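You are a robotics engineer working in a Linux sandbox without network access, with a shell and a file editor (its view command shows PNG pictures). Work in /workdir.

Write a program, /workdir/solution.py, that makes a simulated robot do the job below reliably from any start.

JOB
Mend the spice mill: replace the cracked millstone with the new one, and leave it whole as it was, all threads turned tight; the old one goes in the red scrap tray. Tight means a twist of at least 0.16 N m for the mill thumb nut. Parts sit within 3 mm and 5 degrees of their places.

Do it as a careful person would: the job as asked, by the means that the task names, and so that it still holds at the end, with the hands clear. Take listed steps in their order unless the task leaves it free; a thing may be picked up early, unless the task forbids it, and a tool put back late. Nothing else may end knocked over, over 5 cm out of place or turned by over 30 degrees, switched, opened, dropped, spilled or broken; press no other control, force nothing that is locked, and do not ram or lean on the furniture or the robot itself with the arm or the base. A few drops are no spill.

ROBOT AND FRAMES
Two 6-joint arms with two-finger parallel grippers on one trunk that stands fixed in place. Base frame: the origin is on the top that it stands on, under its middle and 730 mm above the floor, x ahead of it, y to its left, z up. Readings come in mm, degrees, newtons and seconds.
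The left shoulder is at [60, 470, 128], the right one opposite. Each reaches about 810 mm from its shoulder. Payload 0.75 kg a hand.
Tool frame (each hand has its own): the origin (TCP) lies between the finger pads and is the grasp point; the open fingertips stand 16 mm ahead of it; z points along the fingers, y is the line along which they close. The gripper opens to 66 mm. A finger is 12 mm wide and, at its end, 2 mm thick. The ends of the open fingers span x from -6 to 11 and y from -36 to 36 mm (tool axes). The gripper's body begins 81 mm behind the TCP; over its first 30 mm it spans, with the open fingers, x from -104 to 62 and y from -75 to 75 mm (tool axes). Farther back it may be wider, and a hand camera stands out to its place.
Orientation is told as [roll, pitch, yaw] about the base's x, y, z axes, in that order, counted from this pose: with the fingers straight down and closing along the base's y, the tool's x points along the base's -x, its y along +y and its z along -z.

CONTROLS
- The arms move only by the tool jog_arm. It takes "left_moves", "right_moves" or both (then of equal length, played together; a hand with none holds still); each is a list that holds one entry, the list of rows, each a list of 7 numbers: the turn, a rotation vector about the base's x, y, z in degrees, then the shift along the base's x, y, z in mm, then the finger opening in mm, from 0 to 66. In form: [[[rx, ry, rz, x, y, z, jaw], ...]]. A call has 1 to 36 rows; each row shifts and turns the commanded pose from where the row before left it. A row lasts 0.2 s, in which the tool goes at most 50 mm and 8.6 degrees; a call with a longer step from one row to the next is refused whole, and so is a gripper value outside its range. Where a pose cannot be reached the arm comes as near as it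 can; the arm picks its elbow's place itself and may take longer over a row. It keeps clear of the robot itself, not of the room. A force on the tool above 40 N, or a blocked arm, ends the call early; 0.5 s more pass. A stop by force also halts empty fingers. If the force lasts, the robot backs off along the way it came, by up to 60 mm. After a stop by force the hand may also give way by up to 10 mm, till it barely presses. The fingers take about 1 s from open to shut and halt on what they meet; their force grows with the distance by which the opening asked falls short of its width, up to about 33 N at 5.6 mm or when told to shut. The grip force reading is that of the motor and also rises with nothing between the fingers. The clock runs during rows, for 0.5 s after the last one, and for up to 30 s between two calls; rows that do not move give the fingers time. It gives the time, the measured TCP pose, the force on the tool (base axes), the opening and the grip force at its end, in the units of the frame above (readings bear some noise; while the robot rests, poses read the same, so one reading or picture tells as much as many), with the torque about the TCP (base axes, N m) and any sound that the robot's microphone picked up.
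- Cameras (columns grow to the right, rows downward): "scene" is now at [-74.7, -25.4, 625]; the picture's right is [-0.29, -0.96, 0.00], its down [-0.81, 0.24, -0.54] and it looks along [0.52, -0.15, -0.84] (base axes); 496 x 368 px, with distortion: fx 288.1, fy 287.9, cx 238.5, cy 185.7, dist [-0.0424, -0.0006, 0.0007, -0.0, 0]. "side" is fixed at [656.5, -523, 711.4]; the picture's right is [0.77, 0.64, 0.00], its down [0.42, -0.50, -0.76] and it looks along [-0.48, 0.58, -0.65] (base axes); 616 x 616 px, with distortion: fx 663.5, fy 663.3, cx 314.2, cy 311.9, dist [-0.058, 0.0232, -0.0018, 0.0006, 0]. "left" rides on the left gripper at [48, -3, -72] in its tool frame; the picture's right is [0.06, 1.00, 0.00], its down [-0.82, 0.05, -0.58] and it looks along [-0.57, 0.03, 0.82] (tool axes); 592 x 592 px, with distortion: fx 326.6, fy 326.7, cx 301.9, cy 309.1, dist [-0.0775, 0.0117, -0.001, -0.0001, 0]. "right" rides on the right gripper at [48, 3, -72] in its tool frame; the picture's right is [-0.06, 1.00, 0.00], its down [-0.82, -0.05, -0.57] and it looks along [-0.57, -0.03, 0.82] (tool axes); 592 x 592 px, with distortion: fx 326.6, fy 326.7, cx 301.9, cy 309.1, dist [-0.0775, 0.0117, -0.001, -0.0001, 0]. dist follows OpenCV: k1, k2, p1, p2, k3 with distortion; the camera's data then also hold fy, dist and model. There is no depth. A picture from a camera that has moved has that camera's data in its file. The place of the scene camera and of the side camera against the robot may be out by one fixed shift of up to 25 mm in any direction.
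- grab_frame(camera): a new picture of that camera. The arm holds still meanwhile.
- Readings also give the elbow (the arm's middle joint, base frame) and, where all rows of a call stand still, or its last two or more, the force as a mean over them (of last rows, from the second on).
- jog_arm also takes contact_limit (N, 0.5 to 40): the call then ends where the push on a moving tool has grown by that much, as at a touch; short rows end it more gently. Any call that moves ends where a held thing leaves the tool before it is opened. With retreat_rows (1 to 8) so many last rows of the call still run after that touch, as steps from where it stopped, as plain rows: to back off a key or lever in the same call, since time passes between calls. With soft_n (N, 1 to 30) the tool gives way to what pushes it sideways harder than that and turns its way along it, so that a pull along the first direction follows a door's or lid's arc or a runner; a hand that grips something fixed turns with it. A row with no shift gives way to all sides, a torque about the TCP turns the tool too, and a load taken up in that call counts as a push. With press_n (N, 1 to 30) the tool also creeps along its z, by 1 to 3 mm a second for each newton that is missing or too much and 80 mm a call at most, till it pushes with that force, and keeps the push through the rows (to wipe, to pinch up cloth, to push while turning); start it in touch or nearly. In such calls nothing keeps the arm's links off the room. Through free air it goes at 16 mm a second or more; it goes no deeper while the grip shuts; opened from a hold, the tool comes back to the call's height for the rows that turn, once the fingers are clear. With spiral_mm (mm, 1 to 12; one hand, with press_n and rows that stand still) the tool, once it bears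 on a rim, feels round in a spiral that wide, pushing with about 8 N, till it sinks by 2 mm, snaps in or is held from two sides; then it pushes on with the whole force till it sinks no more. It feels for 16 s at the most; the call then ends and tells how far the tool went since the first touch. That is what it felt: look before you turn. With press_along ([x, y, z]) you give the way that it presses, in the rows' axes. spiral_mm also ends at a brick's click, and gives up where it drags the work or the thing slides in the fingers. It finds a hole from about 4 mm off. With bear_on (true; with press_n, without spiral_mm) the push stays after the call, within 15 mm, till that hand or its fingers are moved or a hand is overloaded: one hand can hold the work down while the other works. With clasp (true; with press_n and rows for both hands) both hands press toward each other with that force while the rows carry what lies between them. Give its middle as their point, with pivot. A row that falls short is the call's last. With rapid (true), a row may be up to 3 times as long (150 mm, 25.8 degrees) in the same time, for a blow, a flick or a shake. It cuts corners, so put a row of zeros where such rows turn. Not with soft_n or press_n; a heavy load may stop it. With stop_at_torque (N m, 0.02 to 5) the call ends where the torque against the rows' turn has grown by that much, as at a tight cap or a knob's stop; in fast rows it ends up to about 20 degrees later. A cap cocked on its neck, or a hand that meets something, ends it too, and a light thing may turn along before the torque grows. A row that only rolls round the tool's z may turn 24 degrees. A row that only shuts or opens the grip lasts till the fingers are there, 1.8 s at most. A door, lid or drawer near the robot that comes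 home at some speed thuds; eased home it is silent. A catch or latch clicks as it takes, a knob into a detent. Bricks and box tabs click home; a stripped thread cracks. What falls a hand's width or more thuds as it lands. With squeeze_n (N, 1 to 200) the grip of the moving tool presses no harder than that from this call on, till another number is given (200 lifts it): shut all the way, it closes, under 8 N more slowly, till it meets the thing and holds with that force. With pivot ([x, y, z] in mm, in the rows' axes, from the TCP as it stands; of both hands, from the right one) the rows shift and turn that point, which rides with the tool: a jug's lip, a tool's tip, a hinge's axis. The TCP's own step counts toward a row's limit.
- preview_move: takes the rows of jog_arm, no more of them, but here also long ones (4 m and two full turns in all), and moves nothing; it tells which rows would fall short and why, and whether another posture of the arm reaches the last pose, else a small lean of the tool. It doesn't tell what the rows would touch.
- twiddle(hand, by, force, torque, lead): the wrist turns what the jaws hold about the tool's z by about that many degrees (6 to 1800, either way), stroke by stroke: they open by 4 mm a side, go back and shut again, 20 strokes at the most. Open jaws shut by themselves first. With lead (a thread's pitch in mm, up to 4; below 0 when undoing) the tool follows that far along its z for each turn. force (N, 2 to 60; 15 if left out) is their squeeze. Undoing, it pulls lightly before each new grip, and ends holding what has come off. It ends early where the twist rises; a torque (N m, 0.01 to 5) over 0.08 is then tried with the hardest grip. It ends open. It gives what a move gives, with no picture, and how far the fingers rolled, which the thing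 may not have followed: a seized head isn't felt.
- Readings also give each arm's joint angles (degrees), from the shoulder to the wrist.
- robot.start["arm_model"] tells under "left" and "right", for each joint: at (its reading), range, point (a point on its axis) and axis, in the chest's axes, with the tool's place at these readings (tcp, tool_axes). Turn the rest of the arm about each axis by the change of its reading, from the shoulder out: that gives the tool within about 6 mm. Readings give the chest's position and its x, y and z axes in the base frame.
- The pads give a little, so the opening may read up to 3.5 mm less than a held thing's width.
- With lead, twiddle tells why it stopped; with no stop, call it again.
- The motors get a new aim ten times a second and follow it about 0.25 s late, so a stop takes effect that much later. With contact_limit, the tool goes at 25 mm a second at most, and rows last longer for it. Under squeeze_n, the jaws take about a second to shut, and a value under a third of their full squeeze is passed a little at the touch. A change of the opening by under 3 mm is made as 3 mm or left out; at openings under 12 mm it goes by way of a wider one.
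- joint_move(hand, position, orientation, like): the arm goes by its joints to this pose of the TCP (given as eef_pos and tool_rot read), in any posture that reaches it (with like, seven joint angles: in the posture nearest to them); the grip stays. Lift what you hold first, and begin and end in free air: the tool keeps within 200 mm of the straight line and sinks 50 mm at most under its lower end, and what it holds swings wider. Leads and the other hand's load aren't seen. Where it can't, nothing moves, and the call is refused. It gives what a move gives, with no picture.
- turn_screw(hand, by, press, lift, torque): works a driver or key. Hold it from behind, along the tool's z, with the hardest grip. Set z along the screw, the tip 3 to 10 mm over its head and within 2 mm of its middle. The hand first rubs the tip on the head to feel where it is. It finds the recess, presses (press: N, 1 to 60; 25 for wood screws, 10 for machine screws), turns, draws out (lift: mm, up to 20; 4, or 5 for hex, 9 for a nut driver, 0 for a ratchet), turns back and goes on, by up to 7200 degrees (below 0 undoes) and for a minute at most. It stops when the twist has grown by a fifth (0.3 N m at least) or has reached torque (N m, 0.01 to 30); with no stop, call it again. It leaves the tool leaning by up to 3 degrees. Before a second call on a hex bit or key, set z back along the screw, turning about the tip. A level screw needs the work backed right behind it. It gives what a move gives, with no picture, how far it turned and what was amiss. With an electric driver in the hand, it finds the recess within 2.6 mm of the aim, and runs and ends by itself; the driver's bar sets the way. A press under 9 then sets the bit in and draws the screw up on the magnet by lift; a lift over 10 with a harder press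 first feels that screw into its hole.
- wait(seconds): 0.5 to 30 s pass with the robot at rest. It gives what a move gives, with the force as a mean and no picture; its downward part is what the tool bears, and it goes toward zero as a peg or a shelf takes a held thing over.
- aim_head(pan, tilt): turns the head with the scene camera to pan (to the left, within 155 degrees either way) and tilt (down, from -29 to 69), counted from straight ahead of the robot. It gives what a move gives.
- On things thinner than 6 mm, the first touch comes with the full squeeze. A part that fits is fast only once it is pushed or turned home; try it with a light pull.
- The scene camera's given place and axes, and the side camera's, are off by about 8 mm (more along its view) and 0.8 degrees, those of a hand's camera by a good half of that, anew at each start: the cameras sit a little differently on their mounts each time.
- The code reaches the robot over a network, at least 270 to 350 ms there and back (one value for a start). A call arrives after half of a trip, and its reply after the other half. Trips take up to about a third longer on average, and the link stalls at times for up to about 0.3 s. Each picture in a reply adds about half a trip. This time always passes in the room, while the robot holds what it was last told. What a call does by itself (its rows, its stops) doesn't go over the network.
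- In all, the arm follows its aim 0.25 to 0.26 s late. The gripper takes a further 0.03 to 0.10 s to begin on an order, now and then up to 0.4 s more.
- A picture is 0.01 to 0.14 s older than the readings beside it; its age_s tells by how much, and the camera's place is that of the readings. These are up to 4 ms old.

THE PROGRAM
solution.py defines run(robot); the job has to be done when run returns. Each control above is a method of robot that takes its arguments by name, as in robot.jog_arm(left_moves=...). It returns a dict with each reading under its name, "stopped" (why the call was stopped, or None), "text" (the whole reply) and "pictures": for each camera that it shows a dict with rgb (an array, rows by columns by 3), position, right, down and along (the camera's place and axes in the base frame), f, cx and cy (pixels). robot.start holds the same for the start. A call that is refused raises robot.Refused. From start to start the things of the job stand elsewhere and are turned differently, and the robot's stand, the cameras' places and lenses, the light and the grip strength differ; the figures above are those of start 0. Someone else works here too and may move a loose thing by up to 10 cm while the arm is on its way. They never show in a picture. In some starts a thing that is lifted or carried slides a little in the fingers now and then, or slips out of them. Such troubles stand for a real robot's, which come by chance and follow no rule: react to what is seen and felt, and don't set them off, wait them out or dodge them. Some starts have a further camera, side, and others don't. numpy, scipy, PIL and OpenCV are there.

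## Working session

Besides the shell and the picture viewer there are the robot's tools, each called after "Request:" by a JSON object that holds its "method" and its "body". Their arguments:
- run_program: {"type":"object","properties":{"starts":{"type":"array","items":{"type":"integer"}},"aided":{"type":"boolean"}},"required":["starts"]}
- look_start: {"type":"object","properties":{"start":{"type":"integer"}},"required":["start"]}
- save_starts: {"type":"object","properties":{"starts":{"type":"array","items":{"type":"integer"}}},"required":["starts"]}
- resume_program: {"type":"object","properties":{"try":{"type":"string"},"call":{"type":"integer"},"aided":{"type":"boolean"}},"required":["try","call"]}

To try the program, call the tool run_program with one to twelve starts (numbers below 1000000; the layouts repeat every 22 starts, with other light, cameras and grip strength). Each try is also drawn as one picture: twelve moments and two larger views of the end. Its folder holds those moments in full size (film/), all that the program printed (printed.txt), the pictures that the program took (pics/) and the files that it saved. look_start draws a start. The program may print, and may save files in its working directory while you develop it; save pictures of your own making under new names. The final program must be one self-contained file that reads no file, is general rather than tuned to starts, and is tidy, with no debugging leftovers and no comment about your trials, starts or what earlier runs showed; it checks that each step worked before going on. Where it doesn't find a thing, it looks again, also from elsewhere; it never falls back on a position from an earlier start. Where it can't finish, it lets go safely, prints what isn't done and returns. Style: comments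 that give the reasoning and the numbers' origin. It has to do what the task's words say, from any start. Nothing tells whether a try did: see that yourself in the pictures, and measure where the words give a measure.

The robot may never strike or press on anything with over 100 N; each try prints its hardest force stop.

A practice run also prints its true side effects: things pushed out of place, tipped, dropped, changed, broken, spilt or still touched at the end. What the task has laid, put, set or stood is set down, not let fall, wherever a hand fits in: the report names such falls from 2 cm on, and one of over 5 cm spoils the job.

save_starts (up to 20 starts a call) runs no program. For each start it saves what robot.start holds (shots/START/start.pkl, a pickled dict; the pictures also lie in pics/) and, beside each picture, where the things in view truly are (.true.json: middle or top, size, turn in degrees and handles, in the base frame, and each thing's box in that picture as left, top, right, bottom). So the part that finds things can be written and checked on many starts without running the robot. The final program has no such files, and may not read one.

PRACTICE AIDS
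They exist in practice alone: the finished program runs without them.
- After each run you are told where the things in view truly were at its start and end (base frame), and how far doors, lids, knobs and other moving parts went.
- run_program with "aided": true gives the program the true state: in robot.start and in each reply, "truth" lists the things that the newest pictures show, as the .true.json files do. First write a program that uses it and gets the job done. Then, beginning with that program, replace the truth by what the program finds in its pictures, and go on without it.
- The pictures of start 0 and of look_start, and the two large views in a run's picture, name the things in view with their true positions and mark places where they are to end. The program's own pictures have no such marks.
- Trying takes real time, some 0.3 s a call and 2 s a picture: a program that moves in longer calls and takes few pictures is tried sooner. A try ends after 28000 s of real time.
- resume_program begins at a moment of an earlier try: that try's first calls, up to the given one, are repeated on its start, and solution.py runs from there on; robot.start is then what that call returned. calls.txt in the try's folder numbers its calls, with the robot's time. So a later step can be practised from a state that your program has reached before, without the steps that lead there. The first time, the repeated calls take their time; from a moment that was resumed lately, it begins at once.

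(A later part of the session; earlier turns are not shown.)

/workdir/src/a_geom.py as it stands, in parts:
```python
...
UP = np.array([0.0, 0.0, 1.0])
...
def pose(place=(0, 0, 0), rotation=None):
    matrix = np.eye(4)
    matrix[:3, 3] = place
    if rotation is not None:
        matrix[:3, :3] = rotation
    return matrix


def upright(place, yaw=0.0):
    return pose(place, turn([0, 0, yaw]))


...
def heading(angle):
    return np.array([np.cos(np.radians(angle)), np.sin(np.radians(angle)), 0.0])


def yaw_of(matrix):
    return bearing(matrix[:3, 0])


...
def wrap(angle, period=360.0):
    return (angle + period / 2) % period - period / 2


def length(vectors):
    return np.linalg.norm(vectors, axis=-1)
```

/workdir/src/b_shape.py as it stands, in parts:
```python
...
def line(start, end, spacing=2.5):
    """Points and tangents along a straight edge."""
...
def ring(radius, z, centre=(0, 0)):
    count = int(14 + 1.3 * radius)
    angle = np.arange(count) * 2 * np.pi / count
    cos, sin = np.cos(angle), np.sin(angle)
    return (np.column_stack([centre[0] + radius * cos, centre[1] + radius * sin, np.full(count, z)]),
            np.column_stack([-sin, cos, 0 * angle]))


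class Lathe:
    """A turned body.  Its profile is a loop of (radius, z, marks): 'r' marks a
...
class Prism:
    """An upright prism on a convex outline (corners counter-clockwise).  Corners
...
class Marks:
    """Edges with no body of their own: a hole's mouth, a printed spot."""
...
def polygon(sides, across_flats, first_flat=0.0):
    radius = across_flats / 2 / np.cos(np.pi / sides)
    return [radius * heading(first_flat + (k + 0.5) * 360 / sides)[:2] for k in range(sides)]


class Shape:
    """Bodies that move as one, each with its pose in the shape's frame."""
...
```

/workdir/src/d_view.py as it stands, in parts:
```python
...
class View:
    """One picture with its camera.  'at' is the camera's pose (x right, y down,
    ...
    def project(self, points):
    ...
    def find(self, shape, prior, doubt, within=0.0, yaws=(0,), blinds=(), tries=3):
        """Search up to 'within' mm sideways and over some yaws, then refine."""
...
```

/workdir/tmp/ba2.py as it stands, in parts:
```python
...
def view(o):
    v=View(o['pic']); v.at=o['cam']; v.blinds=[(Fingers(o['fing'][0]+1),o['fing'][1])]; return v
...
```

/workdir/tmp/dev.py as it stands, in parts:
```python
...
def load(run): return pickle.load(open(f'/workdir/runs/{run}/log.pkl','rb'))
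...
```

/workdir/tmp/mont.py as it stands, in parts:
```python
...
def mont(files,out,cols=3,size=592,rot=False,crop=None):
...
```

View /workdir/tmp/m.png

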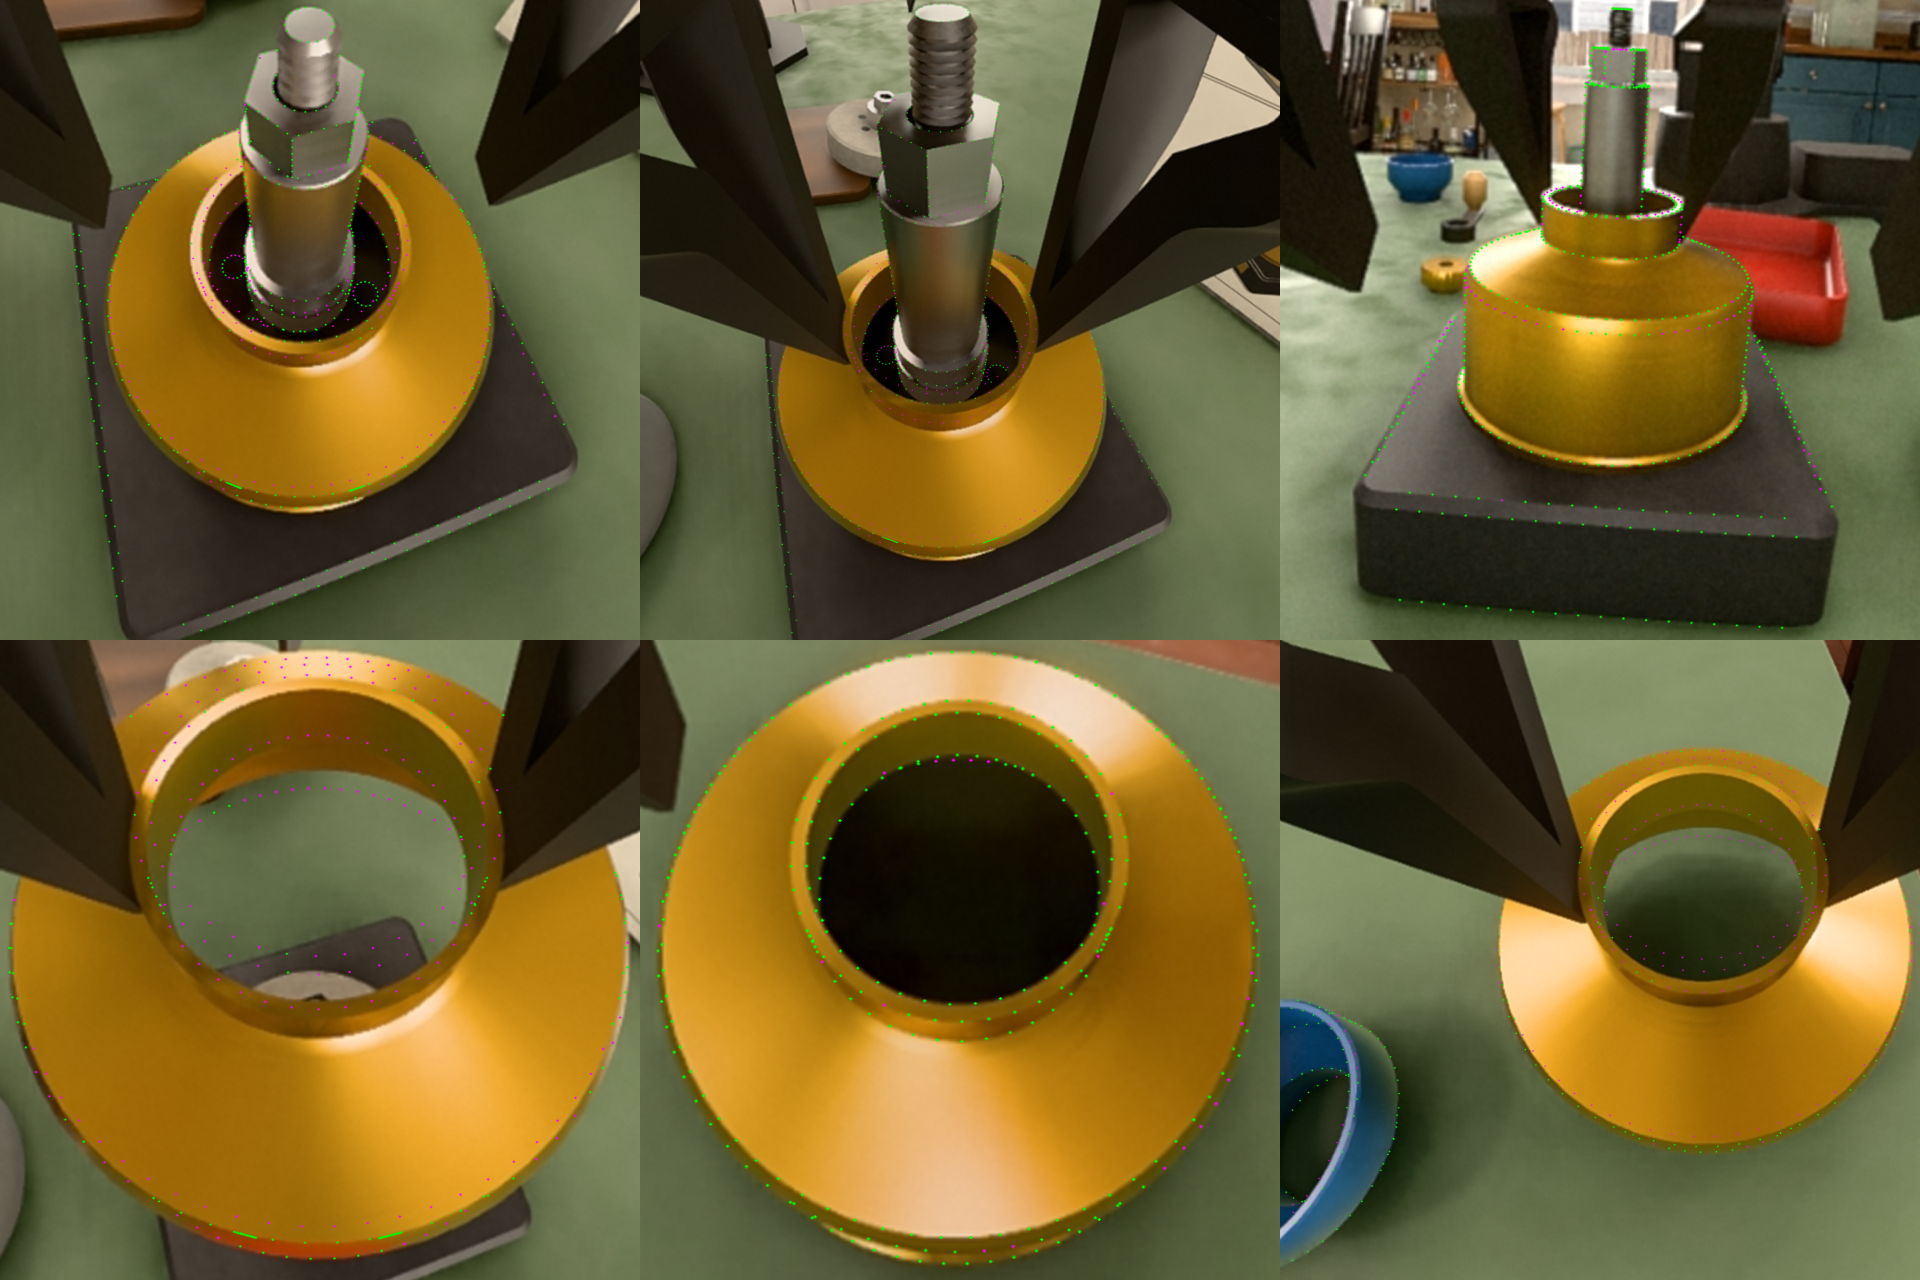

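```bash
cd /workdir; cat > src/c_parts.py <<'E'
# --------------------------------------------------------------------------
# The parts.  Sizes come from fitting these models to hand camera pictures
# taken from all round.  Each origin is the middle of the part's underside.
# --------------------------------------------------------------------------

def hexagon(z0, z1, across_flats=15.1):
    return Prism(polygon(6, across_flats), z0, z1, (z0, z1), spacing=1.5)


# A square plinth with the fixed bed stone and the spindle.
BASE = Shape([Prism(polygon(4, 132), 0, 30.2, (0, 30.2), trim=10, spacing=6),
              Prism(polygon(4, 126.3), 30, 33.6, (33.6,), trim=10, spacing=6),
              Lathe([(0, 33, ''), (45.2, 33.6, 'rw'), (45.2, 49.6, 'r'), (43.2, 52, 'r'), (3.95, 52, 'w'),
                     (3.95, 150, 'w'), (3.95, 162, ''), (3, 162.9, 'r'), (0, 162.9, '')])], 163)
STONE = Shape([Lathe([(4.4, 0, ''), (42, 0, 'rw'), (42, 18.1, 'r'), (40, 20.4, 'r'), (13, 20.4, 'rw'),
                      (13, 33, 'r'), (4.4, 33, '')]),
               hexagon(33, 41.1),
               Marks([ring(4.4, 41.1)] + [ring(3.1, 20.4, 17.1 * heading(60 * k)) for k in range(6)])], 41)
SLEEVE = Shape([Lathe([(4.5, 0, ''), (12.4, 0, 'rw'), (12.4, 8.8, 'r'), (10.05, 9.5, 'w'), (10.05, 54.4, 'r'),
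                       (4.5, 54.4, '')]),
                hexagon(54.4, 65.7), Marks([ring(4.5, 65.7)])], 66)
HOOD = Shape([Lathe([(46.2, 0, 'r'), (49.8, 0, ''), (49.8, 2.1, 'r'), (47.9, 2.2, 'w'), (47.9, 41.3, 'r'),
                     (46.2, 44.9, 'rw'), (23, 54.5, 'rw'), (23, 67.5, 'r'), (20.9, 67.5, 'r'), (20.9, 53, 'r'),
                     (40, 36, '')])], 68)
HOPPER = Shape([Lathe([(16.3, 0, 'r'), (19, 0, 'rw'), (19, 10, ''), (23.1, 10, 'w'), (28.7, 17.8, 'rw'),
                       (28.7, 36.2, 'r'), (26.6, 36.2, 'r'), (26.6, 20.5, 'r'), (16.3, 11.4, 'r')])], 36)
# The crank's arm runs along its x, from the hub with the six-sided hole to the knob.
CRANK = Shape([Lathe([(9.3, 0, ''), (13.05, 0, 'rw'), (13.05, 12, 'r'), (9.3, 12, '')]),
               Marks(Prism(polygon(6, 15.6), 12, 12, (12,), trim=0.3, spacing=1.5).lines),
               Prism([(10, -6.9), (76, -6.9), (76, 6.9), (10, 6.9)], 0, 4, ()),
               Marks([line((14, y, 4), (58, y, 4)) for y in (-6.9, 6.9)]),
               Lathe([(0, 4, ''), (6, 9, ''), (10, 17, 'w'), (10, 31.5, 'rw'), (5, 37, 'r'), (0, 37, '')], (66, 0))],
              12)
NUT = Shape([Lathe([(4.25, 0, ''), (10.8, 0, 'rw'), (10.8, 4.5, ''), (14.9, 4.5, 'rw'), (14.9, 13.5, ''),
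                    (14.2, 14.8, 'r'), (4.25, 14.8, 'r')])], 15)
E
python3 - <<'E'
import json,glob,numpy as np
for s in range(20):
    T={}
    for f in glob.glob(f'shots/{s}/pics/*.true.json')+glob.glob(f'shots/{s}/*.true.json'):
        d=json.load(open(f)); d=d if isinstance(d,list) else d.get('things',d)
        for t in d: T[t['name']]=t
    def c(n): 
        t=T.get(n); return np.array(t.get('centre',t.get('top')))[:2] if t else np.array([np.nan]*2)
    R,L=np.array([60,-470]),np.array([60,470]); D=lambda n:(int(np.nan_to_num(np.linalg.norm(c(n)-R))),int(np.nan_to_num(np.linalg.norm(c(n)-L))))
    y=lambda n:T[n]['yaw'] if n in T else None
    print(s,'mill',c('spice mill base'),y('spice mill base'),D('spice mill base'),'stone',c('new millstone'),D('new millstone'),'tray',c('red scrap tray'),y('red scrap tray'),D('red scrap tray'),'board',c('millstone board'),'leaf',c('leaflet'),y('leaflet'))
E
```

```text
0 mill [176. -84.] 109.0 (403, 566) stone [ 124. -318.] (164, 790) tray [nan nan] None (0, 0) board [  90. -279.] leaf [nan nan] None
1 mill [148.  65.] -112.0 (542, 414) stone [178. 303.] (781, 204) tray [  40. -182.] -57.0 (288, 652) board [109. 279.] leaf [435.   3.] -101.0
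2 mill [151.  31.] 96.0 (509, 448) stone [  29. -231.] (241, 701) tray [176. 236.] 121.0 (715, 261) board [ 129. -238.] leaf [nan nan] None
3 mill [170.  -5.] 70.0 (477, 487) stone [ 101. -271.] (203, 742) tray [131. 218.] 119.0 (691, 261) board [ 105. -170.] leaf [nan nan] None
4 mill [154.   3.] -116.0 (482, 476) stone [195. 282.] (764, 231) tray [  84. -222.] -61.0 (249, 692) board [148. 260.] leaf [466. -46.] -103.0
5 mill [176. -47.] 97.0 (438, 529) stone [ 197. -257.] (253, 739) tray [152. 193.] 62.0 (669, 291) board [ 153. -234.] leaf [nan nan] None
6 mill [172. -20.] -121.0 (463, 502) stone [229. 189.] (680, 327) tray [ 125. -231.] -105.0 (247, 704) board [151. 228.] leaf [477.  -9.] -98.0
7 mill [190. -61.] 101.0 (429, 546) stone [  15. -233.] (241, 704) tray [145. 159.] 76.0 (634, 322) board [ 109. -268.] leaf [nan nan] None
8 mill [131. -19.] -92.0 (456, 494) stone [111. 209.] (680, 265) tray [ 161. -228.] -109.0 (262, 705) board [nan nan] leaf [nan nan] None
9 mill [153. -42.] -83.0 (437, 520) stone [207. 309.] (792, 218) tray [  53. -223.] -93.0 (247, 693) board [127. 260.] leaf [nan nan] None
10 mill [171. -23.] -91.0 (460, 505) stone [201. 196.] (680, 308) tray [  92. -226.] -106.0 (246, 696) board [nan nan] leaf [472. -80.] -73.0
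11 mill [176. -13.] 102.0 (471, 496) stone [  27. -199.] (273, 669) tray [124. 192.] 51.0 (665, 285) board [  39. -246.] leaf [nan nan] None
12 mill [237. -47.] 96.0 (458, 546) stone [ 133. -265.] (217, 738) tray [190. 202.] 119.0 (684, 297) board [ 175. -246.] leaf [nan nan] None
13 mill [ 362. -104.] 38.0 (474, 648) stone [  87. -178.] (293, 648) tray [nan nan] None (0, 0) board [ 140. -133.] leaf [157. 266.] 34.0
14 mill [133.  28.] -90.0 (503, 447) stone [226. 211.] (700, 307) tray [ 106. -200.] -111.0 (273, 671) board [163. 228.] leaf [459.  19.] -73.0
15 mill [185. -27.] 64.0 (460, 512) stone [  17. -136.] (336, 607) tray [106. 187.] 107.0 (658, 286) board [ 108. -218.] leaf [nan nan] None
16 mill [146. -33.] 85.0 (445, 510) stone [  83. -185.] (285, 655) tray [134. 161.] 102.0 (635, 317) board [ 105. -270.] leaf [nan nan] None
17 mill [165.  -7.] -126.0 (474, 488) stone [211. 316.] (800, 215) tray [  86. -209.] -91.0 (262, 679) board [144. 245.] leaf [472. -23.] -77.0
18 mill [170. -83.] 75.0 (402, 563) stone [ 154. -245.] (243, 721) tray [173. 192.] 53.0 (671, 300) board [ 108. -283.] leaf [nan nan] None
19 mill [149.  67.] 116.0 (544, 412) stone [ 132. -238.] (242, 711) tray [179. 277.] 75.0 (756, 226) board [nan nan] leaf [nan nan] None
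```

Request:
{"method": "save_starts", "body": {"starts": [22,23,32,35]}}

```text
shots/22: start.pkl, pics/000_scene.true.json, pics/000_right.true.json, pics/000_left.true.json, pics/000_side.true.json
shots/23: start.pkl, pics/000_scene.true.json, pics/000_right.true.json, pics/000_left.true.json, pics/000_side.true.json
shots/32: start.pkl, pics/000_scene.true.json, pics/000_right.true.json, pics/000_left.true.json, pics/000_side.true.json
shots/35: start.pkl, pics/000_scene.true.json, pics/000_right.true.json, pics/000_left.true.json, pics/000_side.true.json
```

```bash
cd /workdir; python3 - <<'E'
import json,glob,numpy as np,pickle
for s in (0,22,1,23,10,32,13,35):
    T={}
    for f in glob.glob(f'shots/{s}/pics/*.true.json'):
        d=json.load(open(f)); d=d if isinstance(d,list) else d.get('things',d)
        for t in d: T[t['name']]=t
    st=pickle.load(open(f'shots/{s}/start.pkl','rb'))
    print(s,{n.split()[-1]:(t.get('centre',t.get('top')),t['yaw']) for n,t in T.items() if n in('spice mill base','new millstone','red scrap tray','scrap','leaflet','millstone board')},st['head pan, tilt'],st['right_eef_pos'],st['left_eef_pos'])
print(T['spice mill base']); print(T.get('leaflet')); print(T.get('scrap'))
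print(st['arm_model']['right'])
E
python3 tmp/mont.py shots/{1,2,9,13,35,19,15,22,32}/pics/000_scene.png -c 3 -s 620
```

```text
0 {'base': ([176.0, -84.0, 82.0], 109.0), 'millstone': ([124.0, -318.0, 31.0], -166.0), 'scrap': ([186.0, 186.0, 4.0], 89.0), 'board': ([90.0, -279.0, 5.0], 76.0)} [-16.6, 57.3] [294.4, -195.8, 296.8] [396.8, 469.6, 293.9]
22 {'base': ([176.0, -84.0, 82.0], 109.0), 'millstone': ([124.0, -318.0, 31.0], -166.0), 'scrap': ([186.0, 186.0, 4.0], 89.0), 'tray': ([186.0, 186.0, 15.0], 89.0), 'board': ([90.0, -279.0, 5.0], 76.0)} [-23.3, 58.8] [291.1, -200.1, 297.3] [280.9, 65.4, 296.3]
1 {'base': ([148.0, 65.0, 82.0], -112.0), 'millstone': ([178.0, 303.0, 31.0], -110.0), 'scrap': ([40.0, -182.0, 4.0], -57.0), 'leaflet': ([435.0, 3.0, 133.0], -101.0), 'tray': ([40.0, -182.0, 15.0], -57.0), 'board': ([109.0, 279.0, 5.0], -114.0)} [-1.1, 67.2] [280.3, -70.9, 296.0] [302.5, 183.6, 332.9]
23 {'base': ([148.0, 65.0, 82.0], -112.0), 'millstone': ([178.0, 303.0, 31.0], -110.0), 'scrap': ([40.0, -182.0, 4.0], -57.0), 'leaflet': ([435.0, 4.0, 133.0], -101.0), 'board': ([109.0, 279.0, 5.0], -114.0)} [6.0, 68.8] [300.6, -469.5, 325.2] [299.1, 188.8, 297.2]
10 {'base': ([171.0, -23.0, 82.0], -91.0), 'millstone': ([201.0, 196.0, 28.0], -94.0), 'scrap': ([92.0, -226.0, 4.0], -106.0), 'leaflet': ([472.0, -80.0, 133.0], -73.0), 'tray': ([92.0, -226.0, 15.0], -106.0)} [-20.3, 68.8] [282.5, -212.5, 297.2] [397.3, 469.5, 291.4]
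32 {'base': ([171.0, -23.0, 82.0], -91.0), 'millstone': ([201.0, 196.0, 28.0], -94.0), 'scrap': ([92.0, -226.0, 4.0], -106.0), 'leaflet': ([472.0, -80.0, 133.0], -73.0), 'tray': ([92.0, -226.0, 15.0], -106.0)} [-8.1, 68.4] [288.8, -203.8, 297.4] [397.0, 469.5, 292.0]
13 {'base': ([362.0, -104.0, 82.0], 38.0), 'millstone': ([87.0, -178.0, 31.0], -50.0), 'scrap': ([526.0, 108.0, 4.0], 43.0), 'board': ([140.0, -133.0, 5.0], 69.0), 'leaflet': ([157.0, 266.0, 133.0], 34.0)} [-9.4, 60.6] [310.8, -166.7, 296.1] [396.9, 470.9, 290.7]
35 {'base': ([362.0, -104.0, 82.0], 38.0), 'millstone': ([87.0, -178.0, 31.0], -50.0), 'scrap': ([526.0, 108.0, 4.0], 43.0), 'leaflet': ([157.0, 266.0, 133.0], 34.0), 'board': ([140.0, -133.0, 5.0], 69.0), 'tray': ([526.0, 108.0, 15.0], 43.0)} [-4.1, 59.9] [290.6, -200.6, 297.2] [278.6, 75.8, 296.5]
{'name': 'spice mill base', 'centre': [362.0, -104.0, 82.0], 'size': [132.0, 132.0, 163.0], 'yaw': 38.0, 'tilt': 0, 'foot_top_z': [0.0, 163.0], 'box': [49, 142, 219, 267]}
{'name': 'leaflet', 'centre': [157.0, 266.0, 133.0], 'size': [420.0, 193.0, 265.0], 'yaw': 34.0, 'tilt': 0, 'foot_top_z': [0.0, 265.0], 'box': [373, -14, 623, 239]}
{'name': 'scrap', 'top': [526.0, 108.0, 4.0], 'size': [154.0, 134.0], 'yaw': 43.0}
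{'at': [49.43, 1.29, 0.0, 75.2, 0.0, 104.41, 49.16], 'range': [[-175.0, 175.0], [-104.0, 70.0], [0.0, 0.0], [2.0, 178.0], [-175.0, 175.0], [-105.0, 126.0], [-175.0, 175.0]], 'point': [[60.0, -470.0, -48.0], [60.0, -470.0, 0.0], [60.0, -470.0, 0.0], [103.1, -419.7, 298.6], [229.6, -272.0, 345.4], [292.8, -198.1, 368.7], [291.8, -199.3, 264.0]], 'axis': [[0.0, 0.0, 1.0], [-0.7596, 0.6504, 0.0], [0.0, 0.0, 0.0], [-0.7596, 0.6504, 0.0], [0.6324, 0.7385, 0.2337], [-0.7596, 0.6504, 0.0], [-0.0101, -0.0118, -0.9999]], 'slides': [False, False, False, False, False, False, False], 'tcp': [290.9, -200.5, 169.0], 'tool_axes': [[-0.9999, -0.0038, 0.0094], [-0.0039, 0.9999, -0.0118], [-0.0093, -0.0118, -0.9999]]}
```

View /workdir/tmp/m.png

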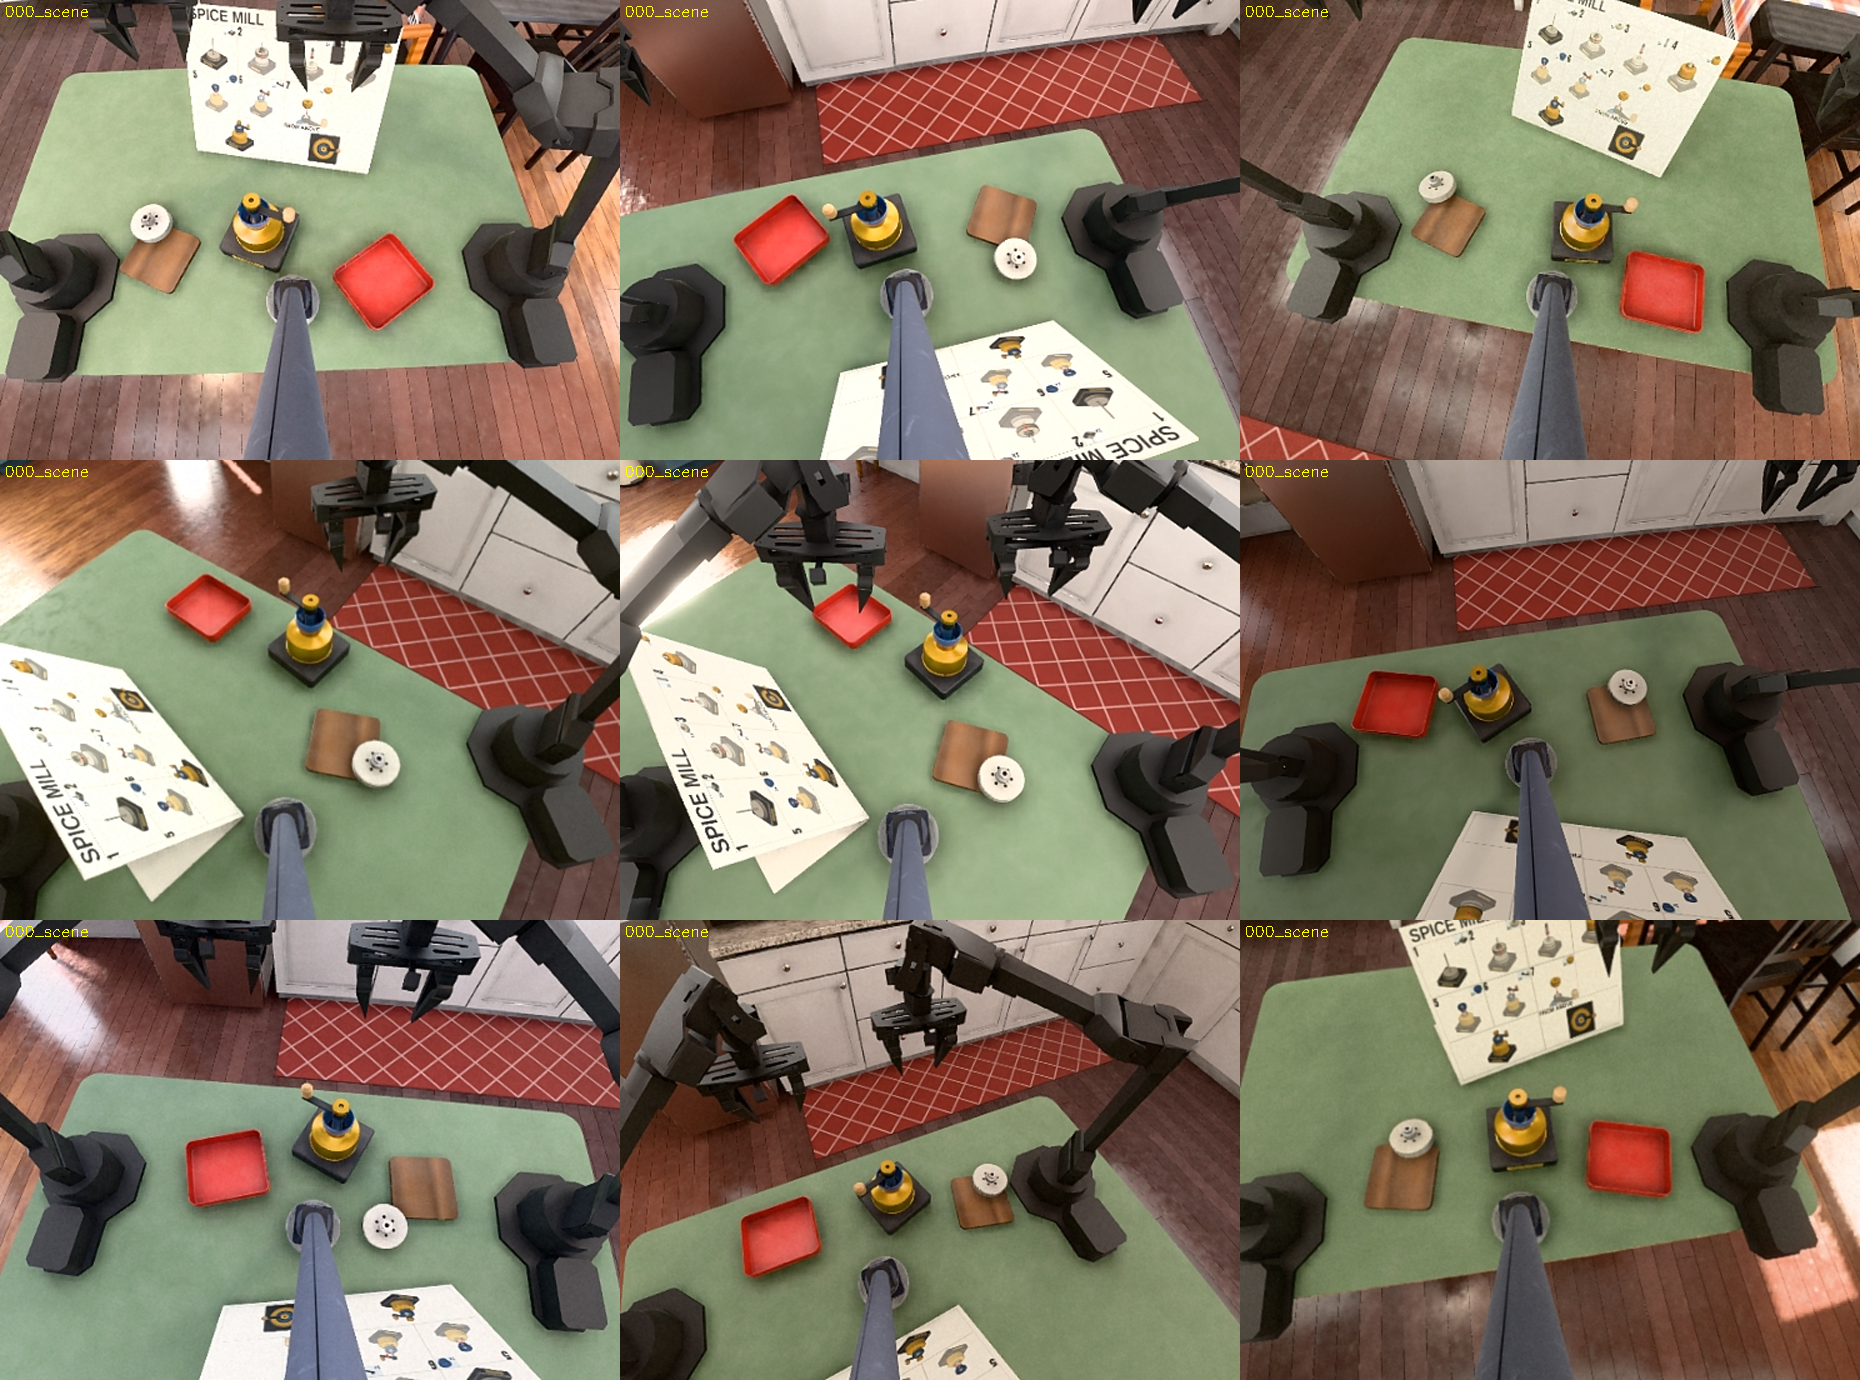

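```bash
cd /workdir; cat >> tmp/dev.py <<'E'
import json
def shot(s):
    T={}
    for f in glob.glob(f'/workdir/shots/{s%22}/pics/*.true.json')+glob.glob(f'/workdir/shots/{s}/pics/*.true.json'):
        d=json.load(open(f)); d=d if isinstance(d,list) else d.get('things',d)
        for t in d: T[t['name']]=t
    return pickle.load(open(f'/workdir/shots/{s}/start.pkl','rb')),T
SHOTS=sorted(int(p.split('/')[-1]) for p in glob.glob('/workdir/shots/*'))
E
cat > tmp/col.py <<'E'
from dev import *
for s in SHOTS:
    st,T=shot(s); v=View(st['pictures']['scene']); im=cv2.GaussianBlur(v.rgb.astype(np.float32),(0,0),1)+6; lg=np.log(im); ab=np.dstack([lg[...,0]-lg[...,1],lg[...,2]-lg[...,1],lg[...,1]])
    g=(ab[...,0]<-.05)&(ab[...,1]<-.05)&(im[...,1]>50); ref=np.median(ab[g],0); sd=np.percentile(ab[g],[3,97],axis=0)-ref
    def at(p,r=3):
        x,y=v.project(p).round().astype(int); return np.median(ab[y-r:y+r+1,x-r:x+r+1].reshape(-1,3),0)-ref
    m=np.array(T['spice mill base']['centre'],float); M=Shape([BASE,(HOOD,pose(34*UP)),(HOPPER,pose(92*UP))],163)
    f=v.find(M,upright(m*[1,1,0],T['spice mill base']['yaw']),[25,25,15,1,1,3],45); off=f.at[:3,3]-m*[1,1,0]
    e=(v.at[:3,3]-m)*[1,1,0]; e/=length(e)
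    print(s,'off',off.round(),round(f.support,2),'tab',ref,sd[:,:2].ravel(),'gold',at(m*[1,1,0]+off+[0,0,80]+e*38,2),'red',at(np.array(T['scrap']['top'])+off),'stone',at(np.array(T['new millstone']['centre'])+off+e*30,1))
E
python3 tmp/col.py | sed 's/  */ /g'
```

```text
0 off [-7. 6. 3.] 0.7 tab [-0.21 -0.19 5.25] [-0.02 -0.03 0.07 0.07] gold [ 0.35 -0.31 0.08] red [ 0.89 0.16 -0.49] stone [0.17 0.15 0.29]
1 off [13. 9. -2.] 0.78 tab [-0.09 -0.24 5.26] [-0.03 -0.03 0.03 0.03] gold [ 0.4 -0.81 -0. ] red [ 1.01 0.14 -0.6 ] stone [0.12 0.19 0.28]
2 off [ 12. -13. -20.] 0.81 tab [-0.12 -0.24 5.14] [-0.03 -0.05 0.04 0.03] gold [ 0.36 -0.88 0.18] red [ 1.14 0.12 -0.6 ] stone [0.18 0.16 0.35]
3 off [-3. 16. -4.] 0.83 tab [-0.08 -0.33 4.88] [-0.03 -0.11 0.02 0.06] gold [ 0.43 -1.32 0.1 ] red [ 1.42 -0.1 -0.87] stone [0.18 0.2 0.25]
4 off [ -3. 12. -10.] 0.74 tab [-0.12 -0.23 5.18] [-0.02 -0.03 0.04 0.03] gold [ 0.42 -0.89 -0.05] red [ 1.06 0.14 -0.62] stone [0.16 0.16 0.29]
5 off [-4. 7. -7.] 0.76 tab [-0.15 -0.27 4.9 ] [-0.04 -0.08 0.04 0.04] gold [ 0.43 -1.21 0.07] red [ 1.22 0.11 -0.63] stone [0.18 0.16 0.37]
6 off [-8. -3. -0.] 0.77 tab [-0.08 -0.27 5.01] [-0.02 -0.04 0.02 0.02] gold [ 0.45 -1.15 0.01] red [ 1.22 0.09 -0.69] stone [0.17 0.18 0.36]
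7 off [ 5. -3. -17.] 0.81 tab [-0.15 -0.23 5.35] [-0.02 -0.04 0.07 0.05] gold [ 0.29 -0.66 0.08] red [ 0.98 0.12 -0.61] stone [0.15 0.23 0.21]
8 off [ 14. 3. -13.] 0.69 tab [-0.11 -0.26 4.99] [-0.03 -0.03 0.03 0.04] gold [ 0.43 -0.7 0.08] red [ 1.24 0.09 -0.75] stone [0.17 0.17 0.39]
9 off [ 3. 5. -10.] 0.79 tab [-0.12 -0.31 5.13] [-0.02 -0.04 0.04 0.05] gold [ 0.38 -0.57 0.07] red [ 1.08 0.15 -0.63] stone [0.16 0.19 0.29]
10 off [ 2. 10. -6.] 0.75 tab [-0.13 -0.32 4.99] [-0.02 -0.08 0.04 0.03] gold [ 0.44 -1.23 0.04] red [ 1.34 -0.03 -0.82] stone [0.17 0.19 0.41]
11 off [ 3. 27. -12.] 0.76 tab [-0.12 -0.24 5.2 ] [-0.02 -0.04 0.04 0.04] gold [ 0.34 -0.45 0.15] red [ 1.02 0.16 -0.54] stone [0.16 0.16 0.33]
12 off [ 1. -2. -13.] 0.81 tab [-0.14 -0.29 5.04] [-0.02 -0.06 0.04 0.03] gold [ 0.4 -0.91 0.18] red [ 1.34 -0.01 -0.81] stone [0.18 0.18 0.27]
13 off [ 9. -6. -16.] 0.77 tab [-0.15 -0.26 5.09] [-0.02 -0.1 0.05 0.06] gold [ 0.43 -1.13 0.04] red [ 1. 0.15 -0.43] stone [0.17 0.17 0.36]
14 off [-18. 2. 4.] 0.77 tab [-0.13 -0.29 4.98] [-0.02 -0.06 0.04 0.05] gold [ 0.46 -1.41 -0.05] red [ 1.21 0.07 -0.67] stone [0.17 0.19 0.32]
15 off [ 10. -8. -14.] 0.83 tab [-0.14 -0.17 5.11] [-0.02 -0.03 0.04 0.04] gold [ 0.41 -0.73 0.14] red [ 1.13 0.14 -0.58] stone [0.19 0.14 0.32]
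16 off [13. 21. -8.] 0.82 tab [-0.16 -0.2 4.98] [-0.05 -0.06 0.05 0.06] gold [ 0.4 -0.97 0.13] red [ 1.3 0.12 -0.76] stone [0.17 0.18 0.21]
17 off [-6. -3. -3.] 0.77 tab [-0.2 -0.2 5.08] [-0.03 -0.03 0.08 0.06] gold [ 0.39 -0.58 0.27] red [ 1.28 0.1 -0.7 ] stone [0.18 0.17 0.47]
18 off [-14. -9. 6.] 0.81 tab [-0.11 -0.25 4.98] [-0.03 -0.04 0.03 0.04] gold [ 0.36 -0.51 0.18] red [ 1.19 0.11 -0.66] stone [0.17 0.17 0.34]
19 off [ -2. -10. -9.] 0.78 tab [-0.09 -0.3 4.71] [-0.03 -0.1 0.02 0.06] gold [ 0.44 -1.43 0.04] red [ 1.42 -0.04 -0.85] stone [0.19 0.19 0.42]
22 off [ 5. 2. -23.] 0.76 tab [-0.09 -0.28 4.97] [-0.02 -0.06 0.02 0.03] gold [ 0.41 -1.04 0.08] red [ 1. 0.17 -0.43] stone [0.18 0.18 0.26]
23 off [ 16. 15. -10.] 0.69 tab [-0.08 -0.32 5.1 ] [-0.03 -0.05 0.02 0.03] gold [ 0.44 -1.19 -0.03] red [ 1.13 0.11 -0.66] stone [0.15 0.2 0.22]
32 off [ 8. 10. 4.] 0.74 tab [-0.11 -0.33 4.93] [-0.02 -0.06 0.03 0.03] gold [ 0.43 -1.13 0.12] red [ 1.28 0.02 -0.73] stone [0.17 0.18 0.43]
35 off [ -2. 10. -19.] 0.84 tab [-0.11 -0.24 5.17] [-0.02 -0.03 0.03 0.04] gold [ 0.41 -0.86 0.07] red [ 0.9 0.18 -0.4 ] stone [0.16 0.16 0.34]
```

```bash
cd /workdir; cat >> src/c_parts.py <<'E'
TRAY = Shape([Prism([(80, 70), (-80, 70), (-80, -70), (80, -70)], 0, 30, (0, 30), trim=16, spacing=5)], 30)

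SPINDLE_TOP = 163.0
TRAY_FLOOR = 4.0


class Part:
    """A loose part, how it is handled, and what is known about it.

    seat    height of its underside on the mill
    hold    height on the part at which the pads take it
    width   its width there
    squeeze the grip in N: all there is for metal and stone, less for the thin hopper
    tight   heights of its underside at which it has to pass a close fit
    period  the turn after which it fits again (None for round parts)"""

    def __init__(self, name, shape, seat, hold, width, squeeze, tight, period=None):
        self.name, self.shape, self.seat, self.hold = name, shape, seat, hold
        self.width, self.squeeze, self.tight, self.period = width, squeeze, tight, period
        self.at = None                  # where it was last seen off the mill
        self.on_mill = pose(seat * UP)  # its pose in the mill's frame
E
cat > src/f_scene.py <<'E'


# --------------------------------------------------------------------------
# The table as a whole: colours laid out on a ground plan.
# --------------------------------------------------------------------------

CELL = 5.0
GROUND = np.stack(np.meshgrid(np.arange(-450, 850, CELL), np.arange(-850, 850, CELL), [0.0], indexing='ij'), -1)[:, :, 0]


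def cell_of(place):
    """Index into a ground plan."""
    index = np.round((np.asarray(place)[..., :2] - GROUND[0, 0, :2]) / CELL).astype(int)
    return tuple(np.moveaxis(np.clip(index, 0, np.array(GROUND.shape[:2]) - 1), -1, 0))


def disc(radius):
    return cv2.getStructuringElement(cv2.MORPH_ELLIPSE, (2 * int(radius / CELL) + 1,) * 2)


def room_round(blocked):
    """For each cell, the distance to the nearest blocked one."""
    return CELL * cv2.distanceTransform((~blocked).astype(np.uint8), cv2.DIST_L2, 5)


class Plan:
    """What one picture shows of the table."""

    def __init__(self, view):
        self.view = view
        # Colours are logarithms of red and blue over green, counted from those of
        # the green table top; so light and colour cast drop out.
        light = np.log(cv2.GaussianBlur(view.rgb.astype(np.float32), (0, 0), 1) + 6)
        tints = np.dstack([light[..., 0] - light[..., 1], light[..., 2] - light[..., 1], light[..., 1]])
        lit = tints[::3, ::3][light[::3, ::3, 1] > np.log(45)]
        green = -lit[:, 0] - 0.25 * np.maximum(lit[:, 1], -0.4)
        table = np.median(lit[green >= np.percentile(green, 80)], 0)
        table = np.median(lit[abs(lit - table)[:, :2].max(1) < 0.1], 0)
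        red, blue, bright = np.moveaxis(tints - table, -1, 0)
        # Measured from the table's: stone and paper +0.17 in both; brass +0.4 and
        # under -0.3; the tray over +0.9 in red.  The table strays by 0.08 and 0.11.
        self.masks = {'table': (red > -0.15) & (red < 0.085) & (blue > -0.3) & (blue < 0.09) & (bright > -1.1),
                      'white': (red > 0.05) & (red < 0.3) & (blue > 0.07) & (blue < 0.4) & (bright > 0),
                      'brass': (red > 0.2) & (red < 0.7) & (blue < -0.2) & (bright > -0.9),
                      'red': (red > 0.6) & (blue > -0.5) & (bright > -1.6),
                      'blue': (red < -0.3) & (blue > 0.4)}
        self.bare = cv2.morphologyEx(self.layer('table', 0), cv2.MORPH_OPEN, disc(10)) > 0.5
        cells = np.argwhere(cv2.morphologyEx(self.bare.astype(np.uint8), cv2.MORPH_OPEN, disc(25)))
        self.top = np.zeros(self.bare.shape, np.uint8)
        if len(cells):
            cv2.fillConvexPoly(self.top, cv2.convexHull(cells[:, ::-1].astype(np.int32)), 1)

    def layer(self, colour, z):
        """Which cells show this colour, for things at the height z."""
        points = GROUND + z * UP
        local = (points - self.view.at[:3, 3]) @ self.view.at[:3, :3]
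        seen = cv2.remap(self.masks[colour].astype(np.float32), self.view.project(points).astype(np.float32),
                         None, cv2.INTER_NEAREST, borderValue=0)
        return seen * (local[..., 2] > 0.6 * length(local[..., :2]))

    def patches(self, colour, z, radius, keep=3):
        """Middles of patches of this colour and size on the table, the clearest first."""
        inner, outer = disc(radius), disc(1.7 * radius)
        layer = self.layer(colour, z)
        inside, whole = (cv2.filter2D(layer, -1, kernel.astype(np.float32)) for kernel in (inner, outer))
        clear = inside / inner.sum() - 2 * (whole - inside) / (outer.sum() - inner.sum())
        clear *= cv2.dilate(self.top, disc(30))
        found = []
        while len(found) < keep and clear.max() > 0.15:
            found.append(GROUND[np.unravel_index(clear.argmax(), clear.shape)])
            clear[length(GROUND - found[-1]) < 1.5 * radius] = 0
        return found

    def find(self, shape, colour, z, radius, yaws, least=0.55):
        """The best fit of a shape among the patches of its colour, or None."""
        fits = [self.view.find(shape, upright(place), (15, 15, 15, 1.5, 1.5, 180), 20, yaws, tries=4)
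                for place in self.patches(colour, z, radius)]
        return max((fit for fit in fits if fit.support > least), key=lambda fit: fit.score, default=None)

    def leaflet(self):
        """The cells taken up or hidden by the tall paper leaflet: white, and wider than a stone."""
        white = cv2.morphologyEx(self.layer('white', 0), cv2.MORPH_CLOSE, disc(20))
        count, labels = cv2.connectedComponents(cv2.morphologyEx(white, cv2.MORPH_OPEN, disc(15)).astype(np.uint8))
        wide = np.unique(labels[cv2.erode(white, disc(60)) > 0.5])
        return np.isin(labels, np.intersect1d(wide[wide > 0], labels[self.top > 0]))
E
cat > tmp/s1.py <<'E'
from dev import *
M=Shape([BASE,(HOOD,pose(34*UP)),(HOPPER,pose(92*UP))],163); ims=[]
for s in SHOTS:
    st,T=shot(s); t=time.time(); P=Plan(View(st['pictures']['scene']))
    m=P.find(M,'brass',65,46,range(0,90,15)); tr=P.find(TRAY,'red',15,78,range(0,180,15),.4); so=P.find(STONE,'white',25,42,(0,20,40),.3)
    e=lambda f,n,per:(None if f is None else (np.r_[f.at[:2,3]-T[n].get('centre',T[n].get('top'))[:2],f.at[2,3],wrap(yaw_of(f.at)-T[n]['yaw'],per)].round().astype(int).tolist(),round(f.support,2)))
    print(s,e(m,'spice mill base',90),e(tr,'scrap',180),e(so,'new millstone',60),[(p[:2]-T['new millstone']['centre'][:2]).astype(int).tolist() for p in P.patches('white',25,42)],round(time.time()-t,1))
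    im=np.dstack([P.layer('red',0)*255+P.leaflet()*200+P.layer('brass',0)*200,P.bare*120+P.top*50+P.layer('brass',0)*150,P.layer('white',0)*255]).clip(0,255).astype(np.uint8)[::-1,::-1]
    ims.append(np.ascontiguousarray(im))
mont(ims,'tmp/m.png',6,320)
E
python3 tmp/s1.py | sed 's/np.float64//g'
```

```text
0 ([-8, 6, 3, 0], (0.69)) ([-2, 12, -12, 1], (0.96)) ([-7, 6, 14, 0], (0.77)) [[-4, 3]] 1.5
1 ([13, 8, 3, 0], (0.69)) ([22, 5, -24, 0], (1.0)) ([15, 11, 0, 0], (0.87)) [[12, 7], [542, -373], [537, -483]] 2.2
2 ([12, -13, -19, 0], (0.81)) ([19, -8, -39, 0], (0.98)) ([11, -8, 1, -1], (0.77)) [[11, -4], [-164, 331], [-224, 351]] 1.1
3 ([-3, 16, -3, 0], (0.83)) ([5, 26, -27, 0], (0.96)) ([4, 10, -18, 0], (0.86)) [[-1, 21], [-316, 581], [-221, 221]] 1.7
4 ([-4, 12, -9, -1], (0.76)) ([2, 9, -36, -1], (0.95)) ([2, 12, -9, -1], (0.83)) [[-5, 3], [-300, -152], [140, -462]] 2.2
5 ([-4, 7, -7, 0], (0.76)) ([4, 11, -23, -1], (0.96)) ([-7, 9, 4, 0], (0.78)) [[-7, 7], [-332, 402], [-362, 217]] 1.1
6 ([-8, -3, 0, 0], (0.77)) ([-1, -6, -15, 0], (1.0)) ([-7, 0, -7, -1], (0.85)) [[-14, -4], [136, -359]] 2.1
7 ([5, -1, -17, 3], (0.75)) ([8, -2, -33, 0], (0.91)) ([7, 1, 0, -1], (0.84)) [[5, 3], [-235, 48]] 1.5
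8 ([14, 3, -13, 1], (0.69)) ([22, -3, -33, 1], (1.0)) ([12, 1, -1, 0], (0.79)) [[9, -4], [249, -329], [-201, -89]] 2.1
9 ([-34, 4, 22, 17], (0.6)) ([9, 0, -26, 0], (0.91)) ([9, 11, -16, 1], (0.83)) [[-7, 1], [153, -484], [-307, 51]] 2.1
10 ([2, 11, -9, 0], (0.74)) ([10, 7, -27, 0], (0.95)) ([4, 11, -4, 1], (0.77)) [[-1, 4], [239, -451], [144, -126]] 2.0
11 ([2, 27, -12, 0], (0.76)) ([5, 30, -22, 0], (0.99)) ([4, 28, -4, 0], (0.76)) [[3, 34], [-232, 134], [-202, -51]] 1.7
12 ([0, -2, -10, 0], (0.81)) ([1, 2, -42, -1], (0.95)) ([3, -3, -4, 1], (0.86)) [[-3, 0], [-243, 420], [-238, 195]] 1.8
13 ([7, -5, -14, 1], (0.74)) ([22, -3, -29, 0], (0.97)) ([4, -4, 5, 0], (0.79)) [[3, -2]] 1.5
14 None ([-8, -4, -18, 1], (0.99)) ([-19, 4, 7, 0], (0.86)) [[-16, 4], [-346, -106], [419, 34]] 2.3
15 ([10, -8, -13, 1], (0.84)) ([13, -8, -25, 1], (0.98)) ([10, -7, 0, -1], (0.82)) [[8, -4], [-137, 21], [-222, 181]] 1.1
16 ([13, 21, -8, -1], (0.8)) ([16, 22, -13, 0], (0.84)) ([8, 24, 7, 0], (0.88)) [[7, 25], [-228, 410], [-193, 70]] 1.7
17 ([-6, -3, -3, 0], (0.77)) ([0, -8, -26, 0], (0.94)) ([1, 1, -17, 0], (0.82)) [[-11, -11], [-311, -201], [454, -201]] 2.2
18 ([-14, -9, 6, 0], (0.81)) ([-11, -6, -10, 0], (0.89)) ([-14, -7, 19, 0], (0.74)) [[-9, -10], [-309, 340], [-434, -85]] 1.6
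19 ([-2, -10, -9, 0], (0.79)) ([2, -5, -22, 0], (0.9)) ([-1, -8, 3, 0], (0.86)) [[-2, -7], [-422, -52], [-297, 143]] 1.1
22 ([7, 2, -28, -1], (0.76)) ([17, 6, -45, 0], (1.0)) ([3, 5, -15, -1], (0.8)) [[-4, 13], [-309, 198], [-234, 238]] 1.6
23 ([-2, 14, -7, -13], (0.55)) ([21, 10, -35, 0], (1.0)) ([11, 16, 2, 1], (0.81)) [[7, 12], [-303, -153], [157, -433]] 1.9
32 ([7, 10, 4, 0], (0.74)) ([19, 4, -19, 1], (0.86)) ([13, 13, 0, -1], (0.84)) [[9, 9], [254, -451], [154, -121]] 2.3
35 ([-3, 10, -18, 1], (0.83)) ([8, 14, -30, 0], (0.96)) ([-5, 8, 1, 0], (0.86)) [[-7, 8]] 1.5
```

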